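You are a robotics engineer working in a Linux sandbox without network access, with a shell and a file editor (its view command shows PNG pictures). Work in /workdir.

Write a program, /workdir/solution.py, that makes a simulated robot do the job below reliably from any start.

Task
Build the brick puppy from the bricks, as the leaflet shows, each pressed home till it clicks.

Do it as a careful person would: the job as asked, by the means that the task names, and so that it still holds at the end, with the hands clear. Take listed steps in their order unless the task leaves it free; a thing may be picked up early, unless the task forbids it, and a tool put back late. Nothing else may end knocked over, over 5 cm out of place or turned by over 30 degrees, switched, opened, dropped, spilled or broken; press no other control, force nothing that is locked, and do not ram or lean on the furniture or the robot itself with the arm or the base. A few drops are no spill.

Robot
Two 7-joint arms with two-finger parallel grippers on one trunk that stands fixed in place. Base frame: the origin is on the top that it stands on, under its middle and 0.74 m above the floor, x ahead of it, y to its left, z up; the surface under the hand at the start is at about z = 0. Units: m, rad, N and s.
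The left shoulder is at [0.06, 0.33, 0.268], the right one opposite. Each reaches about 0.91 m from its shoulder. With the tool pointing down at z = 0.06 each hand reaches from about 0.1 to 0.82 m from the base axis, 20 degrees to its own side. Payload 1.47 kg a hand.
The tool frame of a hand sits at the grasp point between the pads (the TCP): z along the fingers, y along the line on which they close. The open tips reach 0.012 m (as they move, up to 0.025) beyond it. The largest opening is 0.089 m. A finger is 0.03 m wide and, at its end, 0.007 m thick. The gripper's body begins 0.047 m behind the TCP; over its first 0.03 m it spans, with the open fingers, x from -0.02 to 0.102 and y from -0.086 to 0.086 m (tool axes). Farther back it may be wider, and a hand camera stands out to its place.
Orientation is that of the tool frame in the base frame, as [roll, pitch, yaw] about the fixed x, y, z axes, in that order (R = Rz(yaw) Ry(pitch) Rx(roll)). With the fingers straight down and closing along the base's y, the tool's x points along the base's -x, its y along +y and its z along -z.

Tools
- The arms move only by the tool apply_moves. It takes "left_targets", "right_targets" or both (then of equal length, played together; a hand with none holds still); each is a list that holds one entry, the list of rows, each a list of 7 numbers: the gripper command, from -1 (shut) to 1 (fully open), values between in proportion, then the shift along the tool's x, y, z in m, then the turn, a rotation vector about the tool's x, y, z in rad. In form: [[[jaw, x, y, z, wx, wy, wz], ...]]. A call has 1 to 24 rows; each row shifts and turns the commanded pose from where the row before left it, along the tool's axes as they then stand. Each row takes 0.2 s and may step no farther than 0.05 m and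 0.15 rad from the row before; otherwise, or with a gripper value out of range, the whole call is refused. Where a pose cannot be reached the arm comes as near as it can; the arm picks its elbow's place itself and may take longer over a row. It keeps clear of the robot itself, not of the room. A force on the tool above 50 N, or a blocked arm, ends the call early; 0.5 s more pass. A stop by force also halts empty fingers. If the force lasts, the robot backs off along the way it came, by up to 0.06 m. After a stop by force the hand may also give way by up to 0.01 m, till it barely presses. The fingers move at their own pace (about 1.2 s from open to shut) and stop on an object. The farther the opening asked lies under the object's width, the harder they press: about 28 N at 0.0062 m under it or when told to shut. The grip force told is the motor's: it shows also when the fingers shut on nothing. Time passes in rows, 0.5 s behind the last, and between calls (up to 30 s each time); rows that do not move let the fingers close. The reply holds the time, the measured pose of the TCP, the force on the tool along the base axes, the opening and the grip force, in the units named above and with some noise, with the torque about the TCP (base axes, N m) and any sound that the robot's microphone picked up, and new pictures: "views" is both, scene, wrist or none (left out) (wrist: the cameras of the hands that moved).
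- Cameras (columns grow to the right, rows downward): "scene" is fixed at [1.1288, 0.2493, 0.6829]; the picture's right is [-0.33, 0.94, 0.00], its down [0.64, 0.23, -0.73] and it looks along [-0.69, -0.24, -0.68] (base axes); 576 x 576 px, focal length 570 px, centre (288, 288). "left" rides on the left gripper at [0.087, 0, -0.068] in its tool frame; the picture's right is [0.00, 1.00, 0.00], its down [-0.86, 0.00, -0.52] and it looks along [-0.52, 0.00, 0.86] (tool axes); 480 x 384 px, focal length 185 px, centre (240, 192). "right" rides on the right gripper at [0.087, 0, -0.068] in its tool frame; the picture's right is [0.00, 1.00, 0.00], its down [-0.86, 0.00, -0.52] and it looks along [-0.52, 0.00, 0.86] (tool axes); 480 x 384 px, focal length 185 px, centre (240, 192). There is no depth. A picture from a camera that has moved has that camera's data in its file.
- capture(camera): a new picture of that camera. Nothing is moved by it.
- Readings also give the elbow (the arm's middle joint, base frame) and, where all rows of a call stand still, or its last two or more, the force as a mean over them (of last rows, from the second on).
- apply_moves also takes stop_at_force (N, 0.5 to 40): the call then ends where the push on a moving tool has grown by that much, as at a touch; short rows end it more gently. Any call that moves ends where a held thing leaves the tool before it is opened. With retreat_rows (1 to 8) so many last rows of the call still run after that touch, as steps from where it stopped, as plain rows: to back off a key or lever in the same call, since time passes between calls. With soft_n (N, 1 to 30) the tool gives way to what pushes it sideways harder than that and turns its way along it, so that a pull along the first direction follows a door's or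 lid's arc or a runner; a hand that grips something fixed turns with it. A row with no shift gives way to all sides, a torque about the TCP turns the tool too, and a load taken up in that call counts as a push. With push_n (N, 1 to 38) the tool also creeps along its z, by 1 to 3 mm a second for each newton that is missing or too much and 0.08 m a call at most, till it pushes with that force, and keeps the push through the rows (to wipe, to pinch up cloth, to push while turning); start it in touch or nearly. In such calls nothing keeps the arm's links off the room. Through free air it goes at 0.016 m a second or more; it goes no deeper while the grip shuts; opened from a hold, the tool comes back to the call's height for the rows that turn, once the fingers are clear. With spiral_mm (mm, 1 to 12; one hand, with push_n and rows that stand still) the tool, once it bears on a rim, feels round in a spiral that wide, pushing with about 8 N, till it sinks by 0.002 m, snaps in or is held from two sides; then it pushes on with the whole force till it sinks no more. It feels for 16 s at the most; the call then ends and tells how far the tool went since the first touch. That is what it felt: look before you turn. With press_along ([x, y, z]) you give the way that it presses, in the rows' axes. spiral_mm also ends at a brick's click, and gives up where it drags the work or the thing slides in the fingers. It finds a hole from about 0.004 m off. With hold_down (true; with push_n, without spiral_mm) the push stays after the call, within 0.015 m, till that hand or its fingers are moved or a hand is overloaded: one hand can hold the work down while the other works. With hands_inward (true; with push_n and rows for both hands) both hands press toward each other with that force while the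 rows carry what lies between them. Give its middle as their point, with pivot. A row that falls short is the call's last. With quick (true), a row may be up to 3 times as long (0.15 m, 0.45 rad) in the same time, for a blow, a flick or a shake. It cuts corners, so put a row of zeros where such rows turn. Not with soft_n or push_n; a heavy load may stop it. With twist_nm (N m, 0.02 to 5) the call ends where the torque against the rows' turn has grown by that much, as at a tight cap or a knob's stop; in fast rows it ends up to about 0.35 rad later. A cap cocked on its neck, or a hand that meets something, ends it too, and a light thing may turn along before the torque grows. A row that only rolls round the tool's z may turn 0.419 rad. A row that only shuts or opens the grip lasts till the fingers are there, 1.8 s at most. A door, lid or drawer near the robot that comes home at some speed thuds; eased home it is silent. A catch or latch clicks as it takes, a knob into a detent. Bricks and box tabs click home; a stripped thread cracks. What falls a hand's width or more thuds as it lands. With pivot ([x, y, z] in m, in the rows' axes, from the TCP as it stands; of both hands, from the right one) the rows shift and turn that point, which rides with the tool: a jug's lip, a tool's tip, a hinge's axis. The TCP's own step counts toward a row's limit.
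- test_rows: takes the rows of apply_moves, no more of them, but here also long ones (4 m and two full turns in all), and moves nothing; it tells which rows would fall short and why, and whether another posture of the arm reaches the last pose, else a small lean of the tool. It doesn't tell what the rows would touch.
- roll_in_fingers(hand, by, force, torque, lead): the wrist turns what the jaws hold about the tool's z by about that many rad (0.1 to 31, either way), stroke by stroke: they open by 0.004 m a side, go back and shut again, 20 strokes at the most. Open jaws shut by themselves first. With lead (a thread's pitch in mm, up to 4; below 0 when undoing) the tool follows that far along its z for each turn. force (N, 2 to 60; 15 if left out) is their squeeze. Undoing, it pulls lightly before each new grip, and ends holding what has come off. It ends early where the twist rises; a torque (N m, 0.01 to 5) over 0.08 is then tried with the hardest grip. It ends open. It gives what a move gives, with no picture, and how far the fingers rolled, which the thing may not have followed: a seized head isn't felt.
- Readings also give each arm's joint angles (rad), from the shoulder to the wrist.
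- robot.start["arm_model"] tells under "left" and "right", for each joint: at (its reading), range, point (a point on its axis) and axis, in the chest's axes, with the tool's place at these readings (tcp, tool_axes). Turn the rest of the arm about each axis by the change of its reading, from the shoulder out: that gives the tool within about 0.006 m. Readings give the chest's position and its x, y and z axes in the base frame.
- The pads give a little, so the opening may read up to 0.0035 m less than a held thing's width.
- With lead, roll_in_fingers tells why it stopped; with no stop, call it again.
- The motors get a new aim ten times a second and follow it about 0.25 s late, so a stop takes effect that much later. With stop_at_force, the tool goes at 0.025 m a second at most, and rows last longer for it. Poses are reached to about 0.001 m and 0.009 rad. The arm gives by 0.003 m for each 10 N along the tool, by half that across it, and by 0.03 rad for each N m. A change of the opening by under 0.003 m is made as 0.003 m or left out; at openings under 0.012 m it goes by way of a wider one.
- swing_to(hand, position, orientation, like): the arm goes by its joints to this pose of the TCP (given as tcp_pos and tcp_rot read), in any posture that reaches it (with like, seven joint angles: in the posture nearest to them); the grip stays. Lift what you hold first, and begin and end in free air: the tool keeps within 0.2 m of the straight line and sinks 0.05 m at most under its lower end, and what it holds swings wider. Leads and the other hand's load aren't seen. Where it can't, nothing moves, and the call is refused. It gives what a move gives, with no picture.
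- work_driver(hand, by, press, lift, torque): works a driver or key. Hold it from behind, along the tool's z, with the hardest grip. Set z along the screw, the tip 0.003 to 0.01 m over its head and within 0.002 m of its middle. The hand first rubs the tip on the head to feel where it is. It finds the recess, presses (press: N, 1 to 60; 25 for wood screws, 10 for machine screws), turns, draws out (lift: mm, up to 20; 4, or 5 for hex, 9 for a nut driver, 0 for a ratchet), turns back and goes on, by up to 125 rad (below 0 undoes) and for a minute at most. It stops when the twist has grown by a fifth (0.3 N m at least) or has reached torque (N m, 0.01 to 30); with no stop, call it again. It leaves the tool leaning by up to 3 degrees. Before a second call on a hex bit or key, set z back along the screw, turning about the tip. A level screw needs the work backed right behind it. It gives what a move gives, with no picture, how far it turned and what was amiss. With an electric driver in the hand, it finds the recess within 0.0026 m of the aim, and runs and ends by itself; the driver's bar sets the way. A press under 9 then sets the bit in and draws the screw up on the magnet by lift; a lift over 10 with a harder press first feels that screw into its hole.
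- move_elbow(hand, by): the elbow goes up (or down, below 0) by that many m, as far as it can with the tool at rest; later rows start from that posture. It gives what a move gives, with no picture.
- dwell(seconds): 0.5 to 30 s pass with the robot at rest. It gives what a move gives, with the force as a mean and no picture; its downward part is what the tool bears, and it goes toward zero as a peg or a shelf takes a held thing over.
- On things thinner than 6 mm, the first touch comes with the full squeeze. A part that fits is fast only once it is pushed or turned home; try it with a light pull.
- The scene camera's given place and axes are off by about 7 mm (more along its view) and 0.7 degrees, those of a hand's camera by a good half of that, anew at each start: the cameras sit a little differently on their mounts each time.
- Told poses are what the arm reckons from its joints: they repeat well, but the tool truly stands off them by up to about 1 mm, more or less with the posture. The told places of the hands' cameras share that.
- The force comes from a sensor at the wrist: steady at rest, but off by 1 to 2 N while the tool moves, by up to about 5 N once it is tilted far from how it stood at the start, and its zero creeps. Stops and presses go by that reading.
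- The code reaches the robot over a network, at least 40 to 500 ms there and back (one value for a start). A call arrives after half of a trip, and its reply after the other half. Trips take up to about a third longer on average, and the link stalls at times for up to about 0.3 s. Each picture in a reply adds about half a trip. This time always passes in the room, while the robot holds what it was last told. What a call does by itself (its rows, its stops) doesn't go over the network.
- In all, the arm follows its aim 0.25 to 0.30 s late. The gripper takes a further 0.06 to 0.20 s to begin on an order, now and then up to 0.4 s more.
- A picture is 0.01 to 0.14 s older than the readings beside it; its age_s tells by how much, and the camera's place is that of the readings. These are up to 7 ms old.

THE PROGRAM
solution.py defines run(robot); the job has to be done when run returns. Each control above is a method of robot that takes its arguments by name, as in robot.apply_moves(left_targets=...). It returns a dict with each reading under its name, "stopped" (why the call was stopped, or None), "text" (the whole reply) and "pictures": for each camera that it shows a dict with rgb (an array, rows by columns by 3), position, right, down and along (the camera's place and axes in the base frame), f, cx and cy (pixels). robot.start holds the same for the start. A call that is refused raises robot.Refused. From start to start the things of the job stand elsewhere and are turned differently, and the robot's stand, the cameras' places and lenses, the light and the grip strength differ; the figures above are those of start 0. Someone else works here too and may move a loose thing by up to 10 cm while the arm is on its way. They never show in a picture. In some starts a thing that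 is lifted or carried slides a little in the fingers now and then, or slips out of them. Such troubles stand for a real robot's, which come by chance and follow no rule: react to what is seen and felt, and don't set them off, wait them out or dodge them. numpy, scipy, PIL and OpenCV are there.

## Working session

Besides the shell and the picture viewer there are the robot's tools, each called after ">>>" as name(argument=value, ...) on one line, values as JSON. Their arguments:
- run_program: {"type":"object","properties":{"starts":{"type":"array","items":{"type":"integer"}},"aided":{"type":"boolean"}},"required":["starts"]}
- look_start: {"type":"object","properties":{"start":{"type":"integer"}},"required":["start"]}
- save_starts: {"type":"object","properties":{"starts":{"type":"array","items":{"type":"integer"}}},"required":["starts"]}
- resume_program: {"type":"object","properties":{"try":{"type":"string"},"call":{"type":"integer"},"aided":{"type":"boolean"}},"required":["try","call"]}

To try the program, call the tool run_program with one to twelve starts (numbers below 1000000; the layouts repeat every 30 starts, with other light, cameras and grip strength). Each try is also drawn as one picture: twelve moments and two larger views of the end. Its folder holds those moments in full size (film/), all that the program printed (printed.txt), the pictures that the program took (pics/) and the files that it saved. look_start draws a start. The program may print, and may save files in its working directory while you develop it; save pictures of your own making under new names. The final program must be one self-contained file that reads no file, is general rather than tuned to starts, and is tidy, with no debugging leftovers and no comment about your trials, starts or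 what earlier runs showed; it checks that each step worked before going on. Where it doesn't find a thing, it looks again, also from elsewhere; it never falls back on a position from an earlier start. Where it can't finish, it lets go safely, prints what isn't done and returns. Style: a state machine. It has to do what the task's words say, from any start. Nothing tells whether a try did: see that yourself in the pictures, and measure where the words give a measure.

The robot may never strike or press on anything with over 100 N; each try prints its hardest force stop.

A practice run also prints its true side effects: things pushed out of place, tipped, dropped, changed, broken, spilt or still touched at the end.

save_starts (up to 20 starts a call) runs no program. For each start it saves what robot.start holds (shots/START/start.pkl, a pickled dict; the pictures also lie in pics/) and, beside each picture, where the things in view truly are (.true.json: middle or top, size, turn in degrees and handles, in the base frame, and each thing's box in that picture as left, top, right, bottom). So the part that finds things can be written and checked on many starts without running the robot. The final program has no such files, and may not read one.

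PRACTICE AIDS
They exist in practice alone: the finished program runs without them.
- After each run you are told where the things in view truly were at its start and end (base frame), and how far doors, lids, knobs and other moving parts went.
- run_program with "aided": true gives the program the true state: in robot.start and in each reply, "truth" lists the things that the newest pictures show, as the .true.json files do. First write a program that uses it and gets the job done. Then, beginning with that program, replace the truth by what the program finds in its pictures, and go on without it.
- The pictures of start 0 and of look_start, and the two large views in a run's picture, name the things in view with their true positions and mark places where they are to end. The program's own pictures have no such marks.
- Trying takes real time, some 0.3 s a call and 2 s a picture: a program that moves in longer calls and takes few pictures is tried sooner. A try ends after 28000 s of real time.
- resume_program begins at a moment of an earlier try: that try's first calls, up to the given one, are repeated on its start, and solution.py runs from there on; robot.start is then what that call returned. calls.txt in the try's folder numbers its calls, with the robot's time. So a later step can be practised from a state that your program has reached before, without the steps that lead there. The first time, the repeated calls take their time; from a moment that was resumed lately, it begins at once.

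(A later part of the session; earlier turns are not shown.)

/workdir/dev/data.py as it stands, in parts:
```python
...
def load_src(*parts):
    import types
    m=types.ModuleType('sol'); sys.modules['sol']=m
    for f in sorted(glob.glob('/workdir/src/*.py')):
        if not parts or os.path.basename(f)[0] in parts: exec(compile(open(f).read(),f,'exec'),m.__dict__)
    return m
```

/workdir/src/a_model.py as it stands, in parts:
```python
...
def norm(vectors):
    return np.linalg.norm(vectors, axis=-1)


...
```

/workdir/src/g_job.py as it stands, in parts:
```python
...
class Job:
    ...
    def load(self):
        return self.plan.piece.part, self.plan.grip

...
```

View /workdir/v/f2127.png

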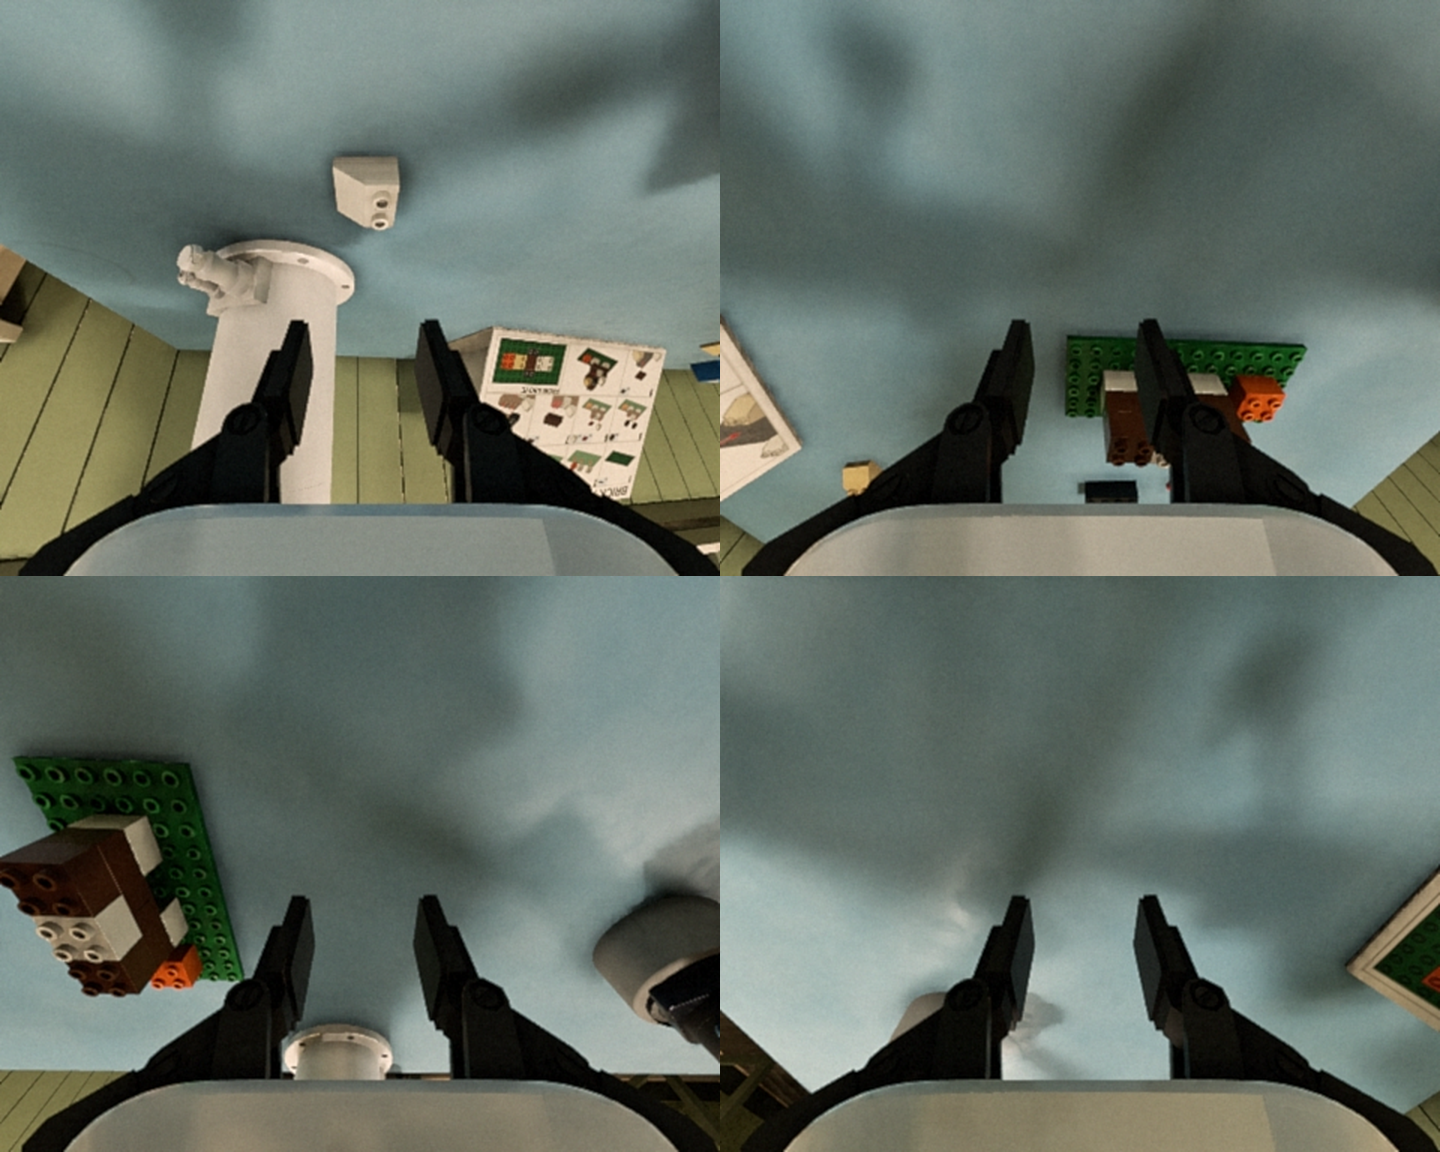

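```bash
cd /workdir; d=runs/027_start2127; sed -n 415,520p $d/calls.txt | awk '{printf "%s %s %s | ", $1,$2,substr($4,1,5)} END{print ""}'; ls $d/pics | grep png | tr '\n' ' '; cat $d/pics/481_right.json
```

```text
415 785.7 apply | 416 787.3 apply | 417 789.0 apply | 418 789.9 apply | 419 790.8 apply | 420 793.8 apply | 421 795.1 apply | 422 796.4 apply | 423 797.7 apply | 424 799.1 apply | 425 800.8 apply | 426 802.3 apply | 427 803.6 apply | 428 804.6 apply | 429 807.9 swing | 430 809.3 swing | 431 810.8 swing | 432 812.2 swing | 433 814.4 swing | 434 816.5 swing | 435 818.0 swing | 436 818.9 apply | 437 822.7 apply | 438 824.8 apply | 439 825.6 apply | 440 827.3 apply | 441 828.6 apply | 442 830.6 swing | 443 832.3 swing | 444 833.8 swing | 445 836.3 swing | 446 837.7 swing | 447 838.7 apply | 448 840.4 apply | 449 842.3 apply | 450 847.0 swing | 451 848.7 swing | 452 849.6 apply | 453 853.5 swing | 454 857.0 swing | 455 858.8 swing | 456 860.6 swing | 457 861.5 apply | 458 864.4 swing | 459 865.4 apply | 460 868.4 swing | 461 869.3 apply | 462 873.5 swing | 463 874.5 apply | 464 877.0 swing | 465 879.6 swing | 466 881.5 swing | 467 882.5 apply | 468 885.1 swing | 469 886.0 apply | 470 888.5 swing | 471 889.5 apply | 472 892.3 swing | 473 894.4 swing | 474 897.6 swing | 475 898.5 apply | 476 900.8 swing | 477 904.0 swing | 478 906.5 swing | 479 907.5 apply | 480 910.9 swing | 481 913.5 swing | 482 914.3 apply | 483 917.5 swing | 484 919.8 swing | 485 920.8 apply | 486 925.6 swing | 487 927.3 swing | 488 929.8 swing | 489 930.7 apply | 490 932.4 swing | 491 933.9 swing | 492 935.3 swing | 493 936.2 apply | 494 939.1 swing | 495 941.0 swing | 496 943.0 swing | 497 943.9 apply | 498 947.2 swing | 499 949.0 swing | 500 950.8 swing | 501 951.7 apply | 502 955.0 swing |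 503 957.1 swing | 504 958.0 apply | 505 961.6 swing | 506 964.0 swing | 507 964.9 apply | 508 967.3 swing | 509 969.6 swing | 510 972.0 swing | 511 973.7 apply | 512 976.9 swing | 513 979.5 swing | 514 982.1 swing | 515 983.3 swing | 516 984.2 apply | 517 987.5 swing | 518 989.5 swing | 519 992.0 swing | 520 993.6 swing | 
000_left.png 000_right.png 000_scene.png 005_left.png 008_left.png 011_left.png 013_left.png 014_right.png 017_right.png 020_right.png 022_right.png 025_right.png 030_right.png 033_right.png 035_right.png 047_right.png 051_right.png 053_right.png 056_right.png 060_right.png 066_right.png 070_right.png 077_right.png 084_right.png 103_right.png 109_left.png 112_left.png 114_left.png 116_left.png 120_left.png 127_left.png 130_left.png 134_left.png 143_left.png 147_right.png 152_right.png 158_right.png 161_right.png 181_right.png 185_right.png 191_right.png 195_right.png 198_right.png 208_right.png 215_left.png 231_right.png 233_right.png 237_right.png 239_right.png 242_right.png 247_right.png 252_right.png 258_right.png 275_right.png 280_left.png 282_left.png 284_left.png 287_left.png 292_left.png 296_left.png 303_left.png 312_left.png 314_left.png 316_left.png 318_left.png 321_left.png 326_left.png 330_left.png 335_left.png 344_left.png 347_left.png 352_left.png 356_left.png 363_left.png 372_left.png 375_left.png 380_left.png 384_left.png 392_left.png 395_left.png 401_left.png 410_left.png 421_left.png 424_left.png 430_left.png 432_left.png 440_left.png 446_right.png 452_right.png 459_right.png 463_right.png 472_right.png 481_right.png 497_right.png 503_right.png 505_right.png 507_right.png 509_right.png 513_left.png 515_left.png 517_right.png 521_right.png 526_left.png 529_left.png 532_right.png 536_left.png 540_left.png 544_left.png 548_left.png 552_left.png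 555_right.png 559_right.png 564_right.png 570_left.png 577_left.png 584_right.png 592_right.png 594_left.png 597_left.png 601_left.png 603_left.png 615_right.png 617_right.png 623_right.png 625_right.png 629_left.png 631_left.png 633_left.png 635_left.png 637_left.png 639_left.png 641_left.png 644_left.png 649_right.png 655_right.png 657_right.png 659_right.png 661_right.png 663_right.png 665_right.png 667_right.png 672_left.png 674_left.png 679_left.png 683_left.png 689_right.png 694_left.png 696_left.png 698_left.png 703_right.png 709_left.png 715_left.png 721_right.png 726_left.png 731_right.png 733_left.png 737_left.png 739_left.png 743_left.png 746_left.png 749_left.png 751_left.png 755_left.png 757_left.png 759_left.png 761_left.png 764_left.png 767_left.png 771_left.png 775_left.png 780_right.png 782_right.png 784_right.png 786_right.png 790_left.png 795_right.png 797_right.png 799_right.png 801_right.png 812_left.png 814_left.png 825_right.png 835_left.png 839_left.png 842_left.png 844_left.png 846_left.png 851_right.png 855_right.png 858_right.png 860_right.png 868_right.png 870_right.png 872_right.png 874_right.png 877_left.png 879_left.png 882_left.png 885_left.png 887_left.png 889_left.png 891_left.png 895_left.png 897_left.png 899_left.png 901_left.png 903_left.png 919_right.png {"position": [-0.0979, -0.149, 0.1137], "right": [0.5289, 0.8488, 0.0024], "down": [0.3485, -0.2198, 0.9112], "along": [0.7738, -0.481, -0.412], "f": 185.1, "cx": 240.0, "cy": 192.0, "age_s": 0.024}
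```

```bash
cd /workdir; cat > solution.py <<'E'
def run(robot):
    print(robot.start['text'])
    print('stopped', robot.start.get('stopped'))
    for cam in ('scene', 'right'):
        r = robot.capture(camera=cam)
        for t in r.get('truth') or []:
            if 'slope' in str(t).lower():
                print(cam, t)
E
```

```text
(no output)
```

>>> resume_program(try="027_start2127", call=446, aided=true)

```text
start 2127: the program ran to its end; ended at 838 s after 2 calls; force stops 0; side effects: brick puppy on the floor; picture: runs/028_start2127/film.png
truly, at the start (base frame, m): green base plate middle [0.258, 0.25, 0.005], turned -47.0 degrees; white two-by-two brick middle [0.483, 0.466, 0.012], turned -147.0 degrees; white two-by-two brick middle [0.355, 0.069, 0.012], turned 165.0 degrees; orange two-by-two brick middle [0.286, 0.05, 0.012], turned -18.0 degrees; brown two-by-three brick middle [0.227, -0.055, 0.012], turned 142.0 degrees; brown two-by-three brick middle [0.116, 0.193, 0.012], turned -73.0 degrees; white two-by-two brick middle [0.379, 0.333, 0.012], turned -133.0 degrees; brown two-by-two brick middle [0.065, 0.095, 0.012], turned -116.0 degrees; brown two-by-two brick middle [0.507, 0.073, 0.012], turned 120.0 degrees; white two-by-two sloped brick middle [-0.001, -0.208, 0.012], turned -122.0 degrees; red two-by-two building plate middle [0.413, 0.411, 0.005], turned -151.0 degrees; brown two-by-four brick middle [0.676, 0.316, 0.012], turned 162.0 degrees; black two-by-four brick middle [0.488, 0.363, 0.012], turned -41.0 degrees; beige two-by-two sloped brick middle [0.665, 0.132, 0.012], turned -123.0 degrees; brown two-by-two building tile middle [0.464, 0.178, 0.003], turned -6.0 degrees; leaflet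 middle [0.555, -0.141, 0.133], turned -143.0 degrees
truly, at the end (base frame, m): green base plate middle [0.32, 0.254, 0.005], turned -47.0 degrees; white two-by-two brick middle [0.331, 0.242, 0.057], turned 43.0 degrees; white two-by-two brick middle [0.353, 0.219, 0.018], turned 133.0 degrees; orange two-by-two brick middle [0.276, 0.3, 0.018], turned 133.0 degrees; brown two-by-three brick middle [0.348, 0.225, 0.037], turned -47.0 degrees; brown two-by-three brick middle [0.315, 0.26, 0.037], turned -47.0 degrees; white two-by-two brick middle [0.309, 0.265, 0.018], turned 133.0 degrees; brown two-by-two brick middle [0.309, 0.265, 0.057], turned 133.0 degrees; brown two-by-two brick middle [0.353, 0.219, 0.057], turned 133.0 degrees; red two-by-two building plate middle [0.413, 0.411, 0.005], turned -151.0 degrees; brown two-by-four brick middle [0.676, 0.316, 0.012], turned 162.0 degrees; black two-by-four brick middle [0.488, 0.363, 0.012], turned -41.0 degrees; beige two-by-two sloped brick middle [0.665, 0.132, 0.012], turned -123.0 degrees; brown two-by-two building tile middle [0.464, 0.178, 0.003], turned -6.0 degrees; leaflet middle [0.555, -0.141, 0.133], turned -143.0 degrees
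time: 837.7
left_tcp_pos: [0.4466, 0.4929, 0.4298]
left_tcp_rot: [3.138, -0.003, 1.97]
left_ft_force: [-1.5, -1.0, 1.5]
left_ft_torque: [0.16, -0.21, 0.0]
left_grip_width: 0.0464
left_grip_force: 0.0
left_joint angles: [-0.389, -0.145, -0.005, 1.618, -0.003, 1.667, 1.574]
left_elbow: [0.069, 0.334, 0.5661]
right_tcp_pos: [0.272, 0.0873, 0.2542]
right_tcp_rot: [-3.012, 0.408, 0.405]
right_ft_force: [1.7, -0.5, 8.7]
right_ft_torque: [0.1, -0.27, -0.06]
right_grip_width: 0.0
right_grip_force: 15.2
right_joint angles: [0.906, 0.195, 0.037, 1.724, 0.311, 1.515, 0.499]
right_elbow: [0.1259, -0.243, 0.5449]
chest position: [0.0001, -0.0, 0.268]
chest axes: [[1.0, 0.0002, 0.0005], [-0.0002, 1.0, 0.0002], [-0.0005, -0.0002, 1.0]]
heard: thud
stopped (right hand): the held thing left the tool; the commanded pose is now the measured one
stopped stopped (right hand): the held thing left the tool; the commanded pose is now the measured one
scene {'name': 'white two-by-two sloped brick', 'centre': [0.225, 0.739, -0.063], 'size': [0.032, 0.032, 0.023], 'yaw': -36.0, 'tilt': 89, 'foot_top_z': [-0.084, -0.043]}
scene {'name': 'beige two-by-two sloped brick', 'centre': [0.665, 0.132, 0.012], 'size': [0.032, 0.032, 0.023], 'yaw': -123.0, 'tilt': 0, 'foot_top_z': [0.0, 0.023]}
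right {'name': 'white two-by-two sloped brick', 'centre': [0.176, 1.041, -0.699], 'size': [0.032, 0.032, 0.023], 'yaw': -131.0, 'tilt': 78, 'foot_top_z': [-0.723, -0.675]}
right {'name': 'beige two-by-two sloped brick', 'centre': [0.665, 0.132, 0.012], 'size': [0.032, 0.032, 0.023], 'yaw': -123.0, 'tilt': 0, 'foot_top_z': [0.0, 0.023]}
```

```bash
cd /workdir; cp /tmp/final_v1.py solution.py; for d in runs/026_start147 runs/027_start21*; do echo $d $(wc -l < $d/calls.txt) $(tail -1 $d/calls.txt | cut -d' ' -f2) $(ls $d/pics | tail -1); done; ls runs/026_start147; cat dev/build.sh; ls dev; cat dev/tl.py
```

```text
runs/026_start147 587 1023.8 633_left.png
runs/027_start2100 686 1332.8 741_right.png
runs/027_start2103 482 800.9 528_left.png
runs/027_start2106 482 777.9 529_left.png
runs/027_start2109 470 774.4 520_right.png
runs/027_start2112 589 1244.5 642_right.png
runs/027_start2113 653 1255.4 708_left.png
runs/027_start2115 641 1226.5 693_left.png
runs/027_start2118 696 1379.1 755_left.png
runs/027_start2121 609 1106.0 667_left.png
runs/027_start2124 558 1012.0 610_left.png
runs/027_start2126 779 1347.2 842_right.png
runs/027_start2127 862 1792.2 919_right.png
calls.txt
film
film.png
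log.pkl
notes.txt
pics
printed.txt
solution.py
#!/bin/bash
# build.sh final | dev | truth
cd /workdir
case $1 in
 final) cat src/*.py > solution.py;;
 dev) cat src/*.py dev/trace.py dev/wrap.py > solution.py;;
 drops) cat src/*.py dev/trace.py dev/inject.py dev/wrap.py > solution.py;;
 truth) cat src/*.py dev/truthworld.py dev/trace.py dev/wrap.py > solution.py;;
esac
python -m py_compile solution.py && wc -l solution.py
armfit.py
armfit2.py
begin.py
build.sh
carve.pkl
carve.py
carve2.py
cases.py
cases17.pkl
colours.py
cols.pkl
data.py
downs.py
draw.py
ed.py
exp_cam.py
exp_press.py
exp_probe.py
exp_survey.py
frames.py
hard.py
inject.py
kin0.py
leaf.py
leaf2.py
lib0.py
mock.py
mont.py
nv.sh
ortho.py
pics.py
pops.py
q4.py
q5.py
q6.py
q7.py
rect.py
refs.py
refused.py
replay.py
resume.py
rows.pkl
seats.py
shoulder.py
slips.py
snap.py
snap_data.py
swings.pkl
t_box.py
t_cal.py
t_cal2.py
t_col.py
t_conf.py
t_find.py
t_held.py
t_ins.py
t_ins2.py
t_leaf.py
t_leaf3.py
t_leaf4.py
t_mount.py
t_odd.py
t_plate.py
t_right.py
t_room.py
t_route.py
t_slide.py
t_under.py
t_view.py
t_wall.py
t_white.py
t_white2.py
tables.pkl
tables.py
tl.py
tr.py
trace.py
trims.pkl
truthworld.py
wr.py
wr2.py
wr3.py
wrap.py
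"""tl.py run from to : compact timeline."""
import sys,re,glob
run,a,b=sys.argv[1],int(sys.argv[2]),int(sys.argv[3]); call=0; out=''
AB={'CHOOSE':'','APPROACH':'A','GRASP':'G','SET_DOWN':'D','RECOVER':'R','INSPECT':'I','SEARCH':'s','CARRY':'C','ALIGN':'L','PRESS':'P','PRESS_TOP':'T','CHECK':'K','CALIBRATE':'cal'}
for l in open(glob.glob('/workdir/runs/'+run+'*')[0]+'/notes.txt'):
    m=re.match(r'  #(\d+)',l)
    if m: call=int(m.group(1))
    if not a<=call<=b: continue
    if l.startswith('STATE'):
        s=l.split()[1]; out+=AB.get(s,s)+(l.split()[-1] if 'RELAY' in l else '')
    elif 'REFUSED' in l: out+='!'
    elif 'thud' in l or 'pop' in l: out+='*thud*' if 'thud' in l else '*pop*'
    elif l.startswith('DROP'): out+='\n#%d '%call+l.strip()+' '
    elif l.startswith('SETBACK'): out+='('+' '.join(l.split()[-3:])+')'
    elif l.startswith('INSPECTED'):
        l=re.sub(r"array|two-by-|[\[\]\(\)',]| brick",'',l.strip()); l=re.sub(r'\s+',' ',l).replace('0.','.')
        out+='\n  #%d %s '%(call,l[10:].replace('stray None','-'))
print(out)
```

```bash
cd /workdir/dev; cat slips.py; cat wrap.py; cat trace.py; grep -c . ../runs/026_start148/notes.txt; grep -n -i -B3 -A3 "left the tool\|thud" ../runs/026_start148/notes.txt | cut -c1-260 | head -80
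```

```text
"""The true pose of the held part in the tool frame over each carry, where it changed."""
import sys; sys.path.insert(0,'/workdir/dev')
from data import *
S=load_src('a','b')
for d in sorted(sum([glob.glob('/workdir/runs/'+a+'*') for a in sys.argv[1:]],[])):
    log=pickle.load(open(d+'/log.pkl','rb')); call=0; st=None; first=None; t0=0; lifts=0
    for name,kw,r in log:
        if name=='note':
            if kw.startswith('STATE'):
                st=kw.split()[1]; n=int(kw.split()[2])
                if st=='GRASP': first=None; lifts+=1
            if kw.startswith('SAW held None'): print(d[-7:],'   #%d'%call,'rejected')
            continue
        if name!='start': call+=1
        if not isinstance(r,dict) or 'left_tcp_pos' not in r or name=='start': continue
        h=kw.get('hand') or ('left' if 'left_targets' in kw else 'right')
        T=S.pose(r[h+'_tcp_pos'],S.Rotation.from_euler('xyz',r[h+'_tcp_rot']).as_matrix())
        if st=='GRASP': t0=r['time']; p0=T[:3,3]
        if r['stopped'] and 'force' not in r['stopped'] and st not in('PRESS_TOP',): print(d[-7:],'#%d'%call,st,n,name[:5],'after %.1fs %.2fm'%(r['time']-t0,S.norm(T[:3,3]-p0)),T[:3,3].round(3),r[h+'_grip_width'],r['stopped'][-60:])
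        if r['pictures'] and r.get('truth') and st in('GRASP','CARRY','ALIGN','PRESS'):
            t=min(r['truth'],key=lambda t:S.norm(np.array(t['centre'])-S.apply(T,(0,0,.02)))); c=S.apply(S.inverse(T),t['centre'])*1e3
            if first is None: first=c
            elif abs(c-first).max()>1.6: print(d[-7:],'#%d'%call,st,n,'SLID',(c-first).round(1),'tilt',t['tilt'],'after %.1fs'%(r['time']-t0)); first=c
    print(d[-7:],'lifts',lifts)


# ---- development wrapper (not part of the final program) ----
import pickle as _pickle, time as _time, traceback as _traceback
np.set_printoptions(precision=4, suppress=True, linewidth=160)
_LOG = []


def note(*a):
    text = ' '.join(map(str, a))
    _LOG.append(('note', text, None))
    with open('notes.txt', 'a') as f:
        f.write(text + '\n')


def _strip(reply):
    if not isinstance(reply, dict):
        return reply
    r = dict(reply)
    r['pictures'] = {k: {a: b for a, b in p.items() if a != 'rgb'} for k, p in (reply.get('pictures') or {}).items()}
    return r


class _Recorder:
    def __init__(self, robot):
        self._robot, self.start, self.Refused = robot, robot.start, robot.Refused
        self.last = robot.start
        self.count = 0
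        _LOG.append(('start', {}, _strip(robot.start)))

    def __getattr__(self, name):
        method = getattr(self._robot, name)

        def call(**kw):
            self.count += 1
            try:
                reply = method(**kw)
            except self.Refused as e:
                _LOG.append((name, kw, str(e)))
                note('  #%d REFUSED' % self.count, name, e)
                raise
            _LOG.append((name, kw, _strip(reply)))
            self.last = reply
            hand = kw.get('hand') or kw.get('camera') or ('left' if 'left_targets' in kw else 'right')
            extra = [l[:200] for l in reply['text'].split('\n') if not l.startswith(('time', 'left', 'right', 'chest'))]
            opts = {k: v for k, v in kw.items() if k in ('stop_at_force', 'push_n')}
            if hand + '_tcp_pos' in reply:
                note('  #%d' % self.count, name[:5], hand, reply.get('time'), opts or '', reply[hand + '_tcp_pos'], 'F', reply[hand + '_ft_force'],
                     'w', reply[hand + '_grip_width'], extra or '')
            else:
                note('  #%d' % self.count, name, hand, extra)
            return reply
        return call


_run = run


def run(robot):
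    t0 = _time.time()
    try:
        _run(_Recorder(robot))
    finally:
        _pickle.dump(_LOG, open('log.pkl', 'wb'))
        print('real %.0f s, cpu %.0f s' % (_time.time() - t0, _time.process_time()))

# ---- development: state trace ----
_SEATS = []


def _enter(self, state):
    n = len(self.world.built)
    note('STATE', state.name, n, LEAFLET_STEPS[n].part.name if n < 14 else '', 'cpu %.0f' % _time.process_time(),
         ('RELAY lean %.2f' % self.plan.lean) if state is State.GRASP and self.plan.stopover else '')
    if state is State.CHECK and self.holding and _BIAS:
        goal = self.measure()
        if goal is not None:
            note('BIAS', n, self.arm.hand, ((inverse(self.arm.tool) @ goal)[:3, 3] * 1000).round(2), (turn_between(self.arm.tool, goal) * 1000).round(0))
    if state is State.PRESS:
        _SEATS.append(n)
        note('GOAL', n, self.seatings, self.goal[:3, 3], 'yaw %.4f' % yaw_of(self.goal))
    try:
        return getattr(self, state.name.lower())()
    except (self.robot.Refused, ArithmeticError, LookupError, ValueError, cv2.error) as error:
        print(_traceback.format_exc()[-700:])
        if state is State.FINISH:
            return self.report()
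        return self.setback(f'{state.name} failed ({error})', State.RECOVER if self.world.room.walls else state)


def _setback(self, trouble, then=State.RECOVER, _old=Job.setback):
    note('SETBACK', trouble)
    print('#%d [%d] %s' % (self.robot.count, len(self.world.built), trouble))
    return _old(self, trouble, then)


def _report(self, _old=Job.report):
    print('presses', ''.join(str(min(9, _SEATS.count(n))) for n in range(14)))
    return _old(self)


def _wrapped(name, show):
    old = getattr(World, name)

    def method(self, *a):
        result = old(self, *a)
        note('SAW', name, show(self, result, *a))
        return result
    setattr(World, name, method)


_wrapped('held', lambda w, r, view, part, grip: None if r is None else ((inverse(view.tool) @ r - grip)[:3, 3] * 1000).round(2))
_wrapped('gripped', lambda w, r, *a: None if r is None else (r[:3, 3] * 1000).round(1))
_wrapped('find_plate', lambda w, r, *a: None if r is None else (r[:3, 3], round(yaw_of(r), 4)))
_wrapped('confirm', lambda w, r, *a: r)
_wrapped('calibrate', lambda w, r, hand, views, piece=None: (r, len(views), piece and piece.part.name, r and (w.trims[hand][:3, 3] * 1000).round(1)))
_wrapped('scan', lambda w, r, view: [(p.part.name, *p.pose[:2, 3].round(3).tolist(), round(float(tilt_of(p.pose)), 1)) for p in w.pieces if p.fresh])
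_BIAS = True
Job.enter, Job.setback, Job.report = _enter, _setback, _report


def _inspect(self, views, part, near, _old=World.inspect):
    _old(self, views, part, near)
    s, robot = self.stray, self.arms[0].robot
    odd = [(t['name'], t['centre'], t['yaw'], t['tilt']) for t in (getattr(robot, 'last', {}).get('truth') or [])
           if 'leaflet' not in t['name'] and t.get('tilt', 0) > 3]
    note('INSPECTED', len(views), part.name, near.round(3), 'stray', s and (apply(s.pose, s.part.full_height / 2 * Z).round(3), round(np.degrees(yaw_of(s.pose))), round(np.degrees(tilt_of(s.pose)))), 'true', odd)


World.inspect = _inspect
1091
600-SAW gripped [-0.5 -0.1 32.6]
601-  #359 apply right 838.4  [0.2036, 0.1308, 0.0826] F [0.4, 0.2, 0.1] w 0.0316 
602-STATE CARRY 7 brown 2x2 brick cpu 163 
603:  #360 swing right 840.9  [0.2351, 0.114, 0.0883] F [0.9, 0.2, 0.4] w 0.0 ['stopped (right hand): the held thing left the tool; the commanded pose is now the measured one']
604-SETBACK the brown 2x2 brick did not get to its place
605-STATE RECOVER 7 brown 2x2 brick cpu 164 
606-  #361 apply right 842.7  [0.2357, 0.1142, 0.1587] F [0.4, 0.1, 0.4] w 0.0 
--
896-SAW gripped [ 1.7  0.  32.9]
897-  #527 apply left 1192.4  [0.6547, 0.1885, 0.0829] F [0.3, 0.2, -0.7] w 0.0316 
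898-STATE CARRY 12 beige slope cpu 201 
899:  #528 swing left 1195.8  [0.5754, 0.0803, 0.1203] F [-0.5, -1.1, -0.1] w 0.0 ['stopped (left hand): the held thing left the tool; the commanded pose is now the measured one']
900-SETBACK the beige slope did not get to its place
901-STATE RECOVER 12 beige slope cpu 201 
902-  #529 apply left 1197.7  [0.5756, 0.0814, 0.2031] F [0.0, 0.3, -0.6] w 0.0 
--
1077-  #633 apply right 1474.9  [0.3719, -0.0302, 0.1393] F [-2.6, -0.7, 12.8] w 0.0 ['heard: click']
1078-  #634 apply right 1476.7  [0.3719, -0.0302, 0.1397] F [-0.8, 0.0, 1.4] w 0.0 
1079-  #635 apply right 1478.8  [0.3719, -0.0302, 0.1397] F [-0.9, 0.0, 1.6] w 0.0 
1080:  #636 apply right 1479.9  [0.3721, -0.0301, 0.1485] F [-0.6, 0.1, 0.8] w 0.0039 ['stopped in row 1 (right hand): the held thing left the tool; the commanded pose is now the measured one']
1081-  #637 apply right 1481.2  [0.3721, -0.0298, 0.1487] F [-0.7, 0.1, 0.6] w 0.0039 
1082-STATE CHECK 13 brown tile cpu 270 
1083-  #638 apply right 1483.2  [0.3721, -0.0298, 0.1487] F [-0.6, 0.1, 0.6] w 0.046 
```

```bash
cd /workdir/dev; export OMP_NUM_THREADS=1; timeout 300 python slips.py 02 01 2>&1 | grep -v "lifts" | grep -v "rejected" | cut -c1-170 | head -90; timeout 300 python slips.py 02 01 2>&1 | grep lifts | tr '\n' ';'
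```

```text
start32 #120 CARRY 3 SLID [1.7 0.7 0.3] tilt 0 after 3.1s
start33 #137 PRESS 2 SLID [-0.9 -0.2 -1.8] tilt 2 after 34.8s
start32 #37 CARRY 0 SLID [ 1.2  1.7 -0.1] tilt 0 after 4.1s
start32 #169 CARRY 3 SLID [-1.   2.   0.1] tilt 0 after 3.9s
start32 #263 ALIGN 4 SLID [-0.4  1.7  0.1] tilt 0 after 56.7s
start32 #355 CARRY 7 SLID [ 0.2 -0.6  2. ] tilt 0 after 4.7s
start51 #34 DRAG_PLATE 0 apply after 72.2s 0.33m [0.283 0.258 0.035] 0.004 ng left the tool; the commanded pose is now the measured one
start51 #41 DRAG_PLATE 0 apply after 87.7s 0.26m [0.285 0.16  0.035] 0.0026 ng left the tool; the commanded pose is now the measured one
start36 #70 CARRY 1 swing after 2.0s 0.09m [ 0.26  -0.027  0.094] 0.0 ng left the tool; the commanded pose is now the measured one
start37 #39 CARRY 0 SLID [0.3 2.  0.2] tilt 0 after 4.2s
start37 #43 ALIGN 0 SLID [-0.1 -0.4  4.5] tilt 0 after 10.1s
start37 #60 CARRY 0 SLID [0.4 1.7 0.5] tilt 0 after 4.2s
start37 #152 CARRY 3 SLID [0.6 0.1 4. ] tilt 0 after 3.5s
start37 #205 CARRY 4 swing after 2.4s 0.04m [0.328 0.145 0.107] 0.0 ng left the tool; the commanded pose is now the measured one
start37 #299 CARRY 6 SLID [-0.4  0.5  4. ] tilt 1 after 5.0s
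start37 #318 CARRY 6 SLID [1.2 0.6 4.7] tilt 1 after 5.0s
start37 #430 CARRY 9 SLID [-0.4 -2.  -0.4] tilt 0 after 4.7s
start41 #39 CARRY 0 SLID [ 0.3 -0.9  4.6] tilt 0 after 8.2s
start41 #210 CARRY 5 SLID [ 0.2 -0.6  4.7] tilt 1 after 3.8s
start41 #227 CARRY 5 SLID [ 0.3 -0.2  3.4] tilt 1 after 3.7s
start41 #287 CARRY 6 SLID [-1.   0.3  4.9] tilt 0 after 7.4s
start42 #76 CARRY 1 SLID [0.  0.3 3.5] tilt 0 after 3.4s
start42 #136 SET_DOWN 2 swing after 3.3s 0.22m [ 0.324 -0.356  0.087] 0.0 ng left the tool; the commanded pose is now the measured one
start43 #41 CARRY 0 SLID [0.6 0.9 3.6] tilt 1 after 5.5s
start43 #337 GRASP 7 apply after 0.0s 0.00m [0.581 0.092 0.083] 0.0 ng left the tool; the commanded pose is now the measured one
start74 #721 CARRY 6 SLID [-0.1 -0.7  2.4] tilt 0 after 10.7s
start74 #1330 SET_DOWN 12 swing after 3.1s 0.04m [ 0.282 -0.2    0.111] 0.0 ng left the tool; the commanded pose is now the measured one
start76 #397 CARRY 3 SLID [-0.2  0.   5.1] tilt 0 after 4.5s
start76 #455 SET_DOWN 4 swing after 6.6s 0.20m [ 0.36  -0.339  0.121] 0.0 ng left the tool; the commanded pose is now the measured one
start77 #153 ALIGN 1 SLID [ 1.6 -0.1  0.1] tilt 0 after 9.7s
start77 #224 ALIGN 2 SLID [ 1.7 -0.8  0.1] tilt 0 after 9.7s
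start77 #242 CARRY 3 swing after 1.4s 0.16m [ 0.374 -0.403  0.114] 0.0 ng left the tool; the commanded pose is now the measured one
start79 #705 CARRY 6 SLID [-1.8 -0.7  0.5] tilt 0 after 6.9s
start79 #3009 PRESS 13 SLID [ 0.   1.7 -0.2] tilt 179 after 76.7s
start79 #3658 ALIGN 13 SLID [ 0.8 -1.9 -1.3] tilt 178 after 31.4s
start80 #2302 PRESS 13 SLID [-0.5  0.6 -1.7] tilt 177 after 150.7s
start82 #105 CARRY 0 SLID [1.4 1.  2.8] tilt 1 after 7.5s
start82 #196 SET_DOWN 1 swing after 4.1s 0.28m [ 0.302 -0.152  0.082] 0.0 ng left the tool; the commanded pose is now the measured one
start82 #384 CARRY 3 SLID [0.7 0.8 3.8] tilt 1 after 15.3s
tart100 #285 CARRY 4 swing after 4.9s 0.43m [ 0.33  -0.1    0.107] 0.0 ng left the tool; the commanded pose is now the measured one
tart100 #385 CARRY 5 SLID [ 1.5 -0.2  3.6] tilt 1 after 4.4s
tart100 #531 CARRY 8 SLID [-0.2 -0.8  3.3] tilt 1 after 7.1s
tart101 #192 CARRY 5 SLID [ 0.2 -0.1  2.9] tilt 0 after 3.1s
tart101 #250 CARRY 7 swing after 3.7s 0.18m [0.339 0.018 0.107] 0.0 ng left the tool; the commanded pose is now the measured one
tart102 #137 CARRY 2 swing after 3.9s 0.10m [0.302 0.006 0.083] 0.0 ng left the tool; the commanded pose is now the measured one
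tart103 #125 CARRY 1 SLID [-1.9  0.   0.5] tilt 0 after 6.6s
tart103 #396 ALIGN 7 SLID [-1.9  0.9 -0. ] tilt 0 after 23.7s
start95 #178 CARRY 2 SLID [-2.2  0.2  0.4] tilt 0 after 6.3s
start95 #313 CARRY 4 SLID [-1.9 -0.9 -0.2] tilt 0 after 4.9s
start95 #513 CARRY 7 SLID [-2.1  0.5  0.4] tilt 0 after 5.6s
start95 #543 CARRY 8 SLID [ 1.8 -1.   0.2] tilt 0 after 8.1s
start95 #566 CARRY 9 SLID [-2.1  0.1 -0.1] tilt 0 after 5.5s
start95 #676 CARRY 12 SLID [-2.1  1.   0.3] tilt 0 after 5.7s
start97 #298 CARRY 7 SLID [2.1 0.7 0.6] tilt 0 after 6.0s
start98 #43 ALIGN 0 SLID [ 0.4 -1.6  0.7] tilt 0 after 8.5s
start98 #99 CARRY 1 SLID [ 1.3 -2.3 -0.1] tilt 0 after 6.0s
start98 #150 CARRY 3 SLID [ 0.2  2.2 -0. ] tilt 0 after 7.1s
start98 #321 ALIGN 7 SLID [-1.7  0.   0.6] tilt 0 after 15.9s
start98 #373 CARRY 9 SLID [ 1.6 -1.4 -0.4] tilt 0 after 5.6s
tart103 #18 None 14 apply after 1250.5s 0.13m [ 0.549 -0.118  0.14 ] 0.0036 ng left the tool; the commanded pose is now the measured one
tart103 #76 None 14 apply after 1341.1s 0.14m [ 0.536 -0.131  0.171] 0.004 ng left the tool; the commanded pose is now the measured one
tart103 #20 None 14 apply after 1250.6s 0.15m [ 0.548 -0.117  0.169] 0.004 ng left the tool; the commanded pose is now the measured one
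tart103 #35 None 14 apply after 1282.0s 0.09m [ 0.507 -0.168  0.112] 0.0036 ng left the tool; the commanded pose is now the measured one
tart103 #58 None 14 apply after 1323.7s 0.15m [ 0.561 -0.101  0.138] 0.0023 ng left the tool; the commanded pose is now the measured one
tart103 #78 None 14 apply after 1355.0s 0.15m [ 0.549 -0.118  0.173] 0.004 ng left the tool; the commanded pose is now the measured one
tart103 #94 None 14 apply after 1380.6s 0.14m [ 0.544 -0.123  0.169] 0.004 ng left the tool; the commanded pose is now the measured one
tart103 #11 None 14 apply after 1238.2s 0.12m [ 0.538 -0.129  0.137] 0.0422 ng left the tool; the commanded pose is now the measured one
tart103 #19 None 14 apply after 1252.3s 0.12m [ 0.538 -0.129  0.137] 0.0429 ng left the tool; the commanded pose is now the measured one
tart103 #41 None 14 apply after 1284.6s 0.13m [ 0.537 -0.131  0.153] 0.0036 ng left the tool; the commanded pose is now the measured one
tart103 #60 None 14 apply after 1313.0s 0.13m [ 0.535 -0.134  0.152] 0.004 ng left the tool; the commanded pose is now the measured one
tart103 #79 None 14 apply after 1341.1s 0.13m [ 0.542 -0.135  0.152] 0.004 ng left the tool; the commanded pose is now the measured one
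tart103 #97 None 14 apply after 1368.2s 0.13m [ 0.542 -0.125  0.14 ] 0.0036 ng left the tool; the commanded pose is now the measured one
tart103 #24 None 14 apply after 1258.2s 0.12m [ 0.543 -0.12   0.115] 0.0756 ng left the tool; the commanded pose is now the measured one
tart103 #16 FIRM 14 apply after 1244.4s 0.15m [ 0.548 -0.117  0.174] 0.004 ng left the tool; the commanded pose is now the measured one
tart105 #186 ALIGN 3 SLID [1.7 1.  0.3] tilt 0 after 9.8s
tart106 #125 CARRY 1 SLID [-0.5  0.1  2.4] tilt 1 after 5.6s
tart106 #159 CARRY 1 SLID [-0.1 -0.1  1.8] tilt 0 after 7.2s
tart107 #161 CARRY 3 SLID [0.5 0.7 3.7] tilt 0 after 5.6s
tart108 #74 CARRY 1 swing after 1.7s 0.08m [0.418 0.33  0.084] 0.0 ng left the tool; the commanded pose is now the measured one
tart108 #232 CARRY 5 SLID [-0.4  0.6  2.5] tilt 0 after 4.8s
tart108 #363 CARRY 8 SLID [ 1.  -0.2  4.6] tilt 1 after 3.1s
tart108 #496 CARRY 11 SLID [-0.7  0.3  2.9] tilt 0 after 5.5s
tart108 #499 SET_DOWN 11 swing after 10.4s 0.25m [0.421 0.2   0.078] 0.0 ng left the tool; the commanded pose is now the measured one
tart110 #161 ALIGN 2 SLID [-5.4 -0.5  6. ] tilt 0 after 14.1s
tart110 #246 CARRY 4 SLID [ 1.  -0.8  3.4] tilt 0 after 4.2s
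tart110 #278 CARRY 4 SLID [-0.4  0.   2.3] tilt 0 after 4.1s
tart111 #113 CARRY 2 swing after 0.6s 0.00m [ 0.061 -0.099  0.083] 0.0 ng left the tool; the commanded pose is now the measured one
tart111 #442 CARRY 7 swing after 2.8s 0.09m [0.331 0.183 0.125] 0.0 ng left the tool; the commanded pose is now the measured one
tart114 #173 PRESS 3 SLID [0.5 0.2 2. ] tilt 0 after 17.8s
tart114 #246 CARRY 5 swing after 3.4s 0.15m [ 0.142 -0.005  0.157] 0.0 ng left the tool; the commanded pose is now the measured one
start31 lifts 0;start32 lifts 4;start33 lifts 3;start32 lifts 0;start32 lifts 0;start32 lifts 0;start32 lifts 16;start33 lifts 19;start34 lifts 15;start51 lifts 16;start35 lifts 17;start36 lifts 8;start37 lifts 22;start39 lifts 20;start40 lifts 15;start41 lifts 20;start42 lifts 4;start43 lifts 20;start74 lifts 51;start75 lifts 6;start76 lifts 28;start77 lifts 22;start78 lifts 26;start79 lifts 96;start80 lifts 90;start82 lifts 63;tart100 lifts 21;tart101 lifts 17;tart102 lifts 18;tart103 lifts 19;tart104 lifts 16;start95 lifts 20;start96 lifts 15;start97 lifts 18;start98 lifts 15;start99 lifts 15;tart103 lifts 0;tart103 lifts 0;tart103 lifts 0;tart103 lifts 0;tart103 lifts 0;tart105 lifts 20;tart106 lifts 19;tart107 lifts 13;tart108 lifts 20;tart109 lifts 17;tart110 lifts 22;tart111 lifts 18;tart112 lifts 15;tart113 lifts 18;tart114 lifts 18;tart115 lifts 18;tart116 lifts 12;tart117 lifts 41;tart118 lifts 16;tart119 lifts 18;tart120 lifts 16;tart121 lifts 17;tart122 lifts 15;tart123 lifts 19;tart124 lifts 17;tart137 lifts 16;tart141 lifts 14;tart146 lifts 19;tart147 lifts 17;tart148 lifts 20;tart151 lifts 17;tart157 lifts 17;    log=pickle.load(open(d+'/log.pkl','rb')); call=0; st=None; first=None; t0=0; lifts=0;
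```

```bash
cd /workdir/dev; export OMP_NUM_THREADS=1; cat > swt.py <<'E'
import sys; sys.path.insert(0,'/workdir/dev')
from data import *
S=load_src('a','b')
rows=[]
for d in sorted(glob.glob('/workdir/runs/026*'))+sorted(glob.glob('/workdir/runs/025*')):
    log=pickle.load(open(d+'/log.pkl','rb')); prev=None; st=None; prevname=None
    for name,kw,r in log:
        if name=='note':
            if kw.startswith('STATE'): st=kw.split()[1]; prevname=None
            continue
        if not isinstance(r,dict) or 'left_tcp_pos' not in r: continue
        if name=='swing_to' and prev is not None:
            h=kw['hand']
            dq=np.array(r[h+'_joint angles'])-prev[h+'_joint angles']
            dist=np.linalg.norm(np.array(r[h+'_tcp_pos'])-prev[h+'_tcp_pos'])
            rows.append((d[-3:],st,prevname=='swing_to',r['time']-prev['time'],dist,abs(dq).max(),abs(dq[:4]).max(),r[h+'_tcp_pos'][2],r[h+'_grip_force']>5))
        prev=r; prevname=name
for row in [r for r in rows if r[2] and r[0]=='146'][:50]: print(row[0],row[1],np.round(row[3:],2))
L=[r for r in rows if r[-1]]
print(len(L)); z=np.array([r[7] for r in L]); print('loaded heights',np.percentile(z,[10,50,75,90,97,100]).round(2))
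d=np.array([r[4] for r in L]); print('loaded dist',np.percentile(d,[10,50,75,90,97,100]).round(2))
E
timeout 300 python swt.py
```

```text
146 CALIBRATE [3.   0.13 1.52 0.41 0.1  0.  ]
146 APPROACH [3.1  0.37 1.   1.   0.43 0.  ]
146 APPROACH [2.   0.24 0.54 0.54 0.1  0.  ]
146 APPROACH [1.8  0.09 0.61 0.55 0.1  0.  ]
146 CARRY [2.3  0.1  0.99 0.45 0.08 1.  ]
146 APPROACH [2.2  0.07 0.89 0.37 0.1  0.  ]
146 CARRY [2.   0.13 0.76 0.45 0.1  1.  ]
146 CALIBRATE [2.9  0.36 0.47 0.47 0.34 0.  ]
146 CALIBRATE [2.5  0.39 1.12 1.12 0.24 0.  ]
146 CALIBRATE [2.   0.4  0.8  0.8  0.14 0.  ]
146 SET_DOWN [2.6  0.28 0.62 0.62 0.51 1.  ]
146 SET_DOWN [3.3  0.34 1.1  0.43 0.36 1.  ]
146 SET_DOWN [2.4  0.21 1.11 0.43 0.16 1.  ]
146 SET_DOWN [2.4  0.14 1.1  0.42 0.08 1.  ]
146 INSPECT [2.6  0.31 1.2  0.61 0.35 0.  ]
146 INSPECT [2.1  0.24 0.78 0.47 0.26 0.  ]
146 INSPECT [2.   0.23 0.78 0.47 0.1  0.  ]
146 INSPECT [2.1  0.2  0.77 0.4  0.35 0.  ]
146 INSPECT [2.   0.19 0.73 0.33 0.23 0.  ]
146 INSPECT [2.   0.19 0.71 0.23 0.1  0.  ]
146 CARRY [2.5  0.28 0.48 0.48 0.12 1.  ]
146 APPROACH [1.7  0.13 0.37 0.37 0.1  0.  ]
146 CARRY [1.4  0.04 0.11 0.06 0.12 1.  ]
146 APPROACH [1.8  0.21 0.47 0.47 0.11 0.  ]
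146 SET_DOWN [1.7  0.16 0.47 0.47 0.08 1.  ]
146 CARRY [2.1  0.09 0.83 0.38 0.14 1.  ]
146 SET_DOWN [4.6  0.19 3.02 0.23 0.07 1.  ]
146 APPROACH [1.9  0.16 0.5  0.5  0.33 0.  ]
146 APPROACH [2.   0.17 0.49 0.49 0.24 0.  ]
146 APPROACH [1.7  0.18 0.5  0.5  0.11 0.  ]
146 SET_DOWN [2.3  0.27 0.97 0.42 0.12 1.  ]
146 SET_DOWN [1.3  0.04 0.08 0.05 0.08 1.  ]
146 CARRY [1.6  0.08 0.32 0.32 0.15 1.  ]
146 APPROACH [2.6  0.29 1.28 0.59 0.1  0.  ]
146 SET_DOWN [1.5  0.09 0.18 0.09 0.17 1.  ]
146 SET_DOWN [3.5  0.27 2.09 0.22 0.08 1.  ]
146 CARRY [1.3  0.04 0.09 0.06 0.12 1.  ]
146 CARRY [2.6  0.16 1.07 0.22 0.17 1.  ]
146 APPROACH [2.   0.08 0.75 0.31 0.1  0.  ]
146 CARRY [1.6  0.1  0.34 0.34 0.21 1.  ]
146 CARRY [1.4  0.04 0.11 0.09 0.17 1.  ]
146 APPROACH [1.3  0.04 0.13 0.09 0.1  0.  ]
146 CARRY [1.9  0.17 0.63 0.53 0.18 1.  ]
616
loaded heights [0.08 0.12 0.15 0.17 0.24 0.51]
loaded dist [0.04 0.13 0.17 0.25 0.3  0.47]
```

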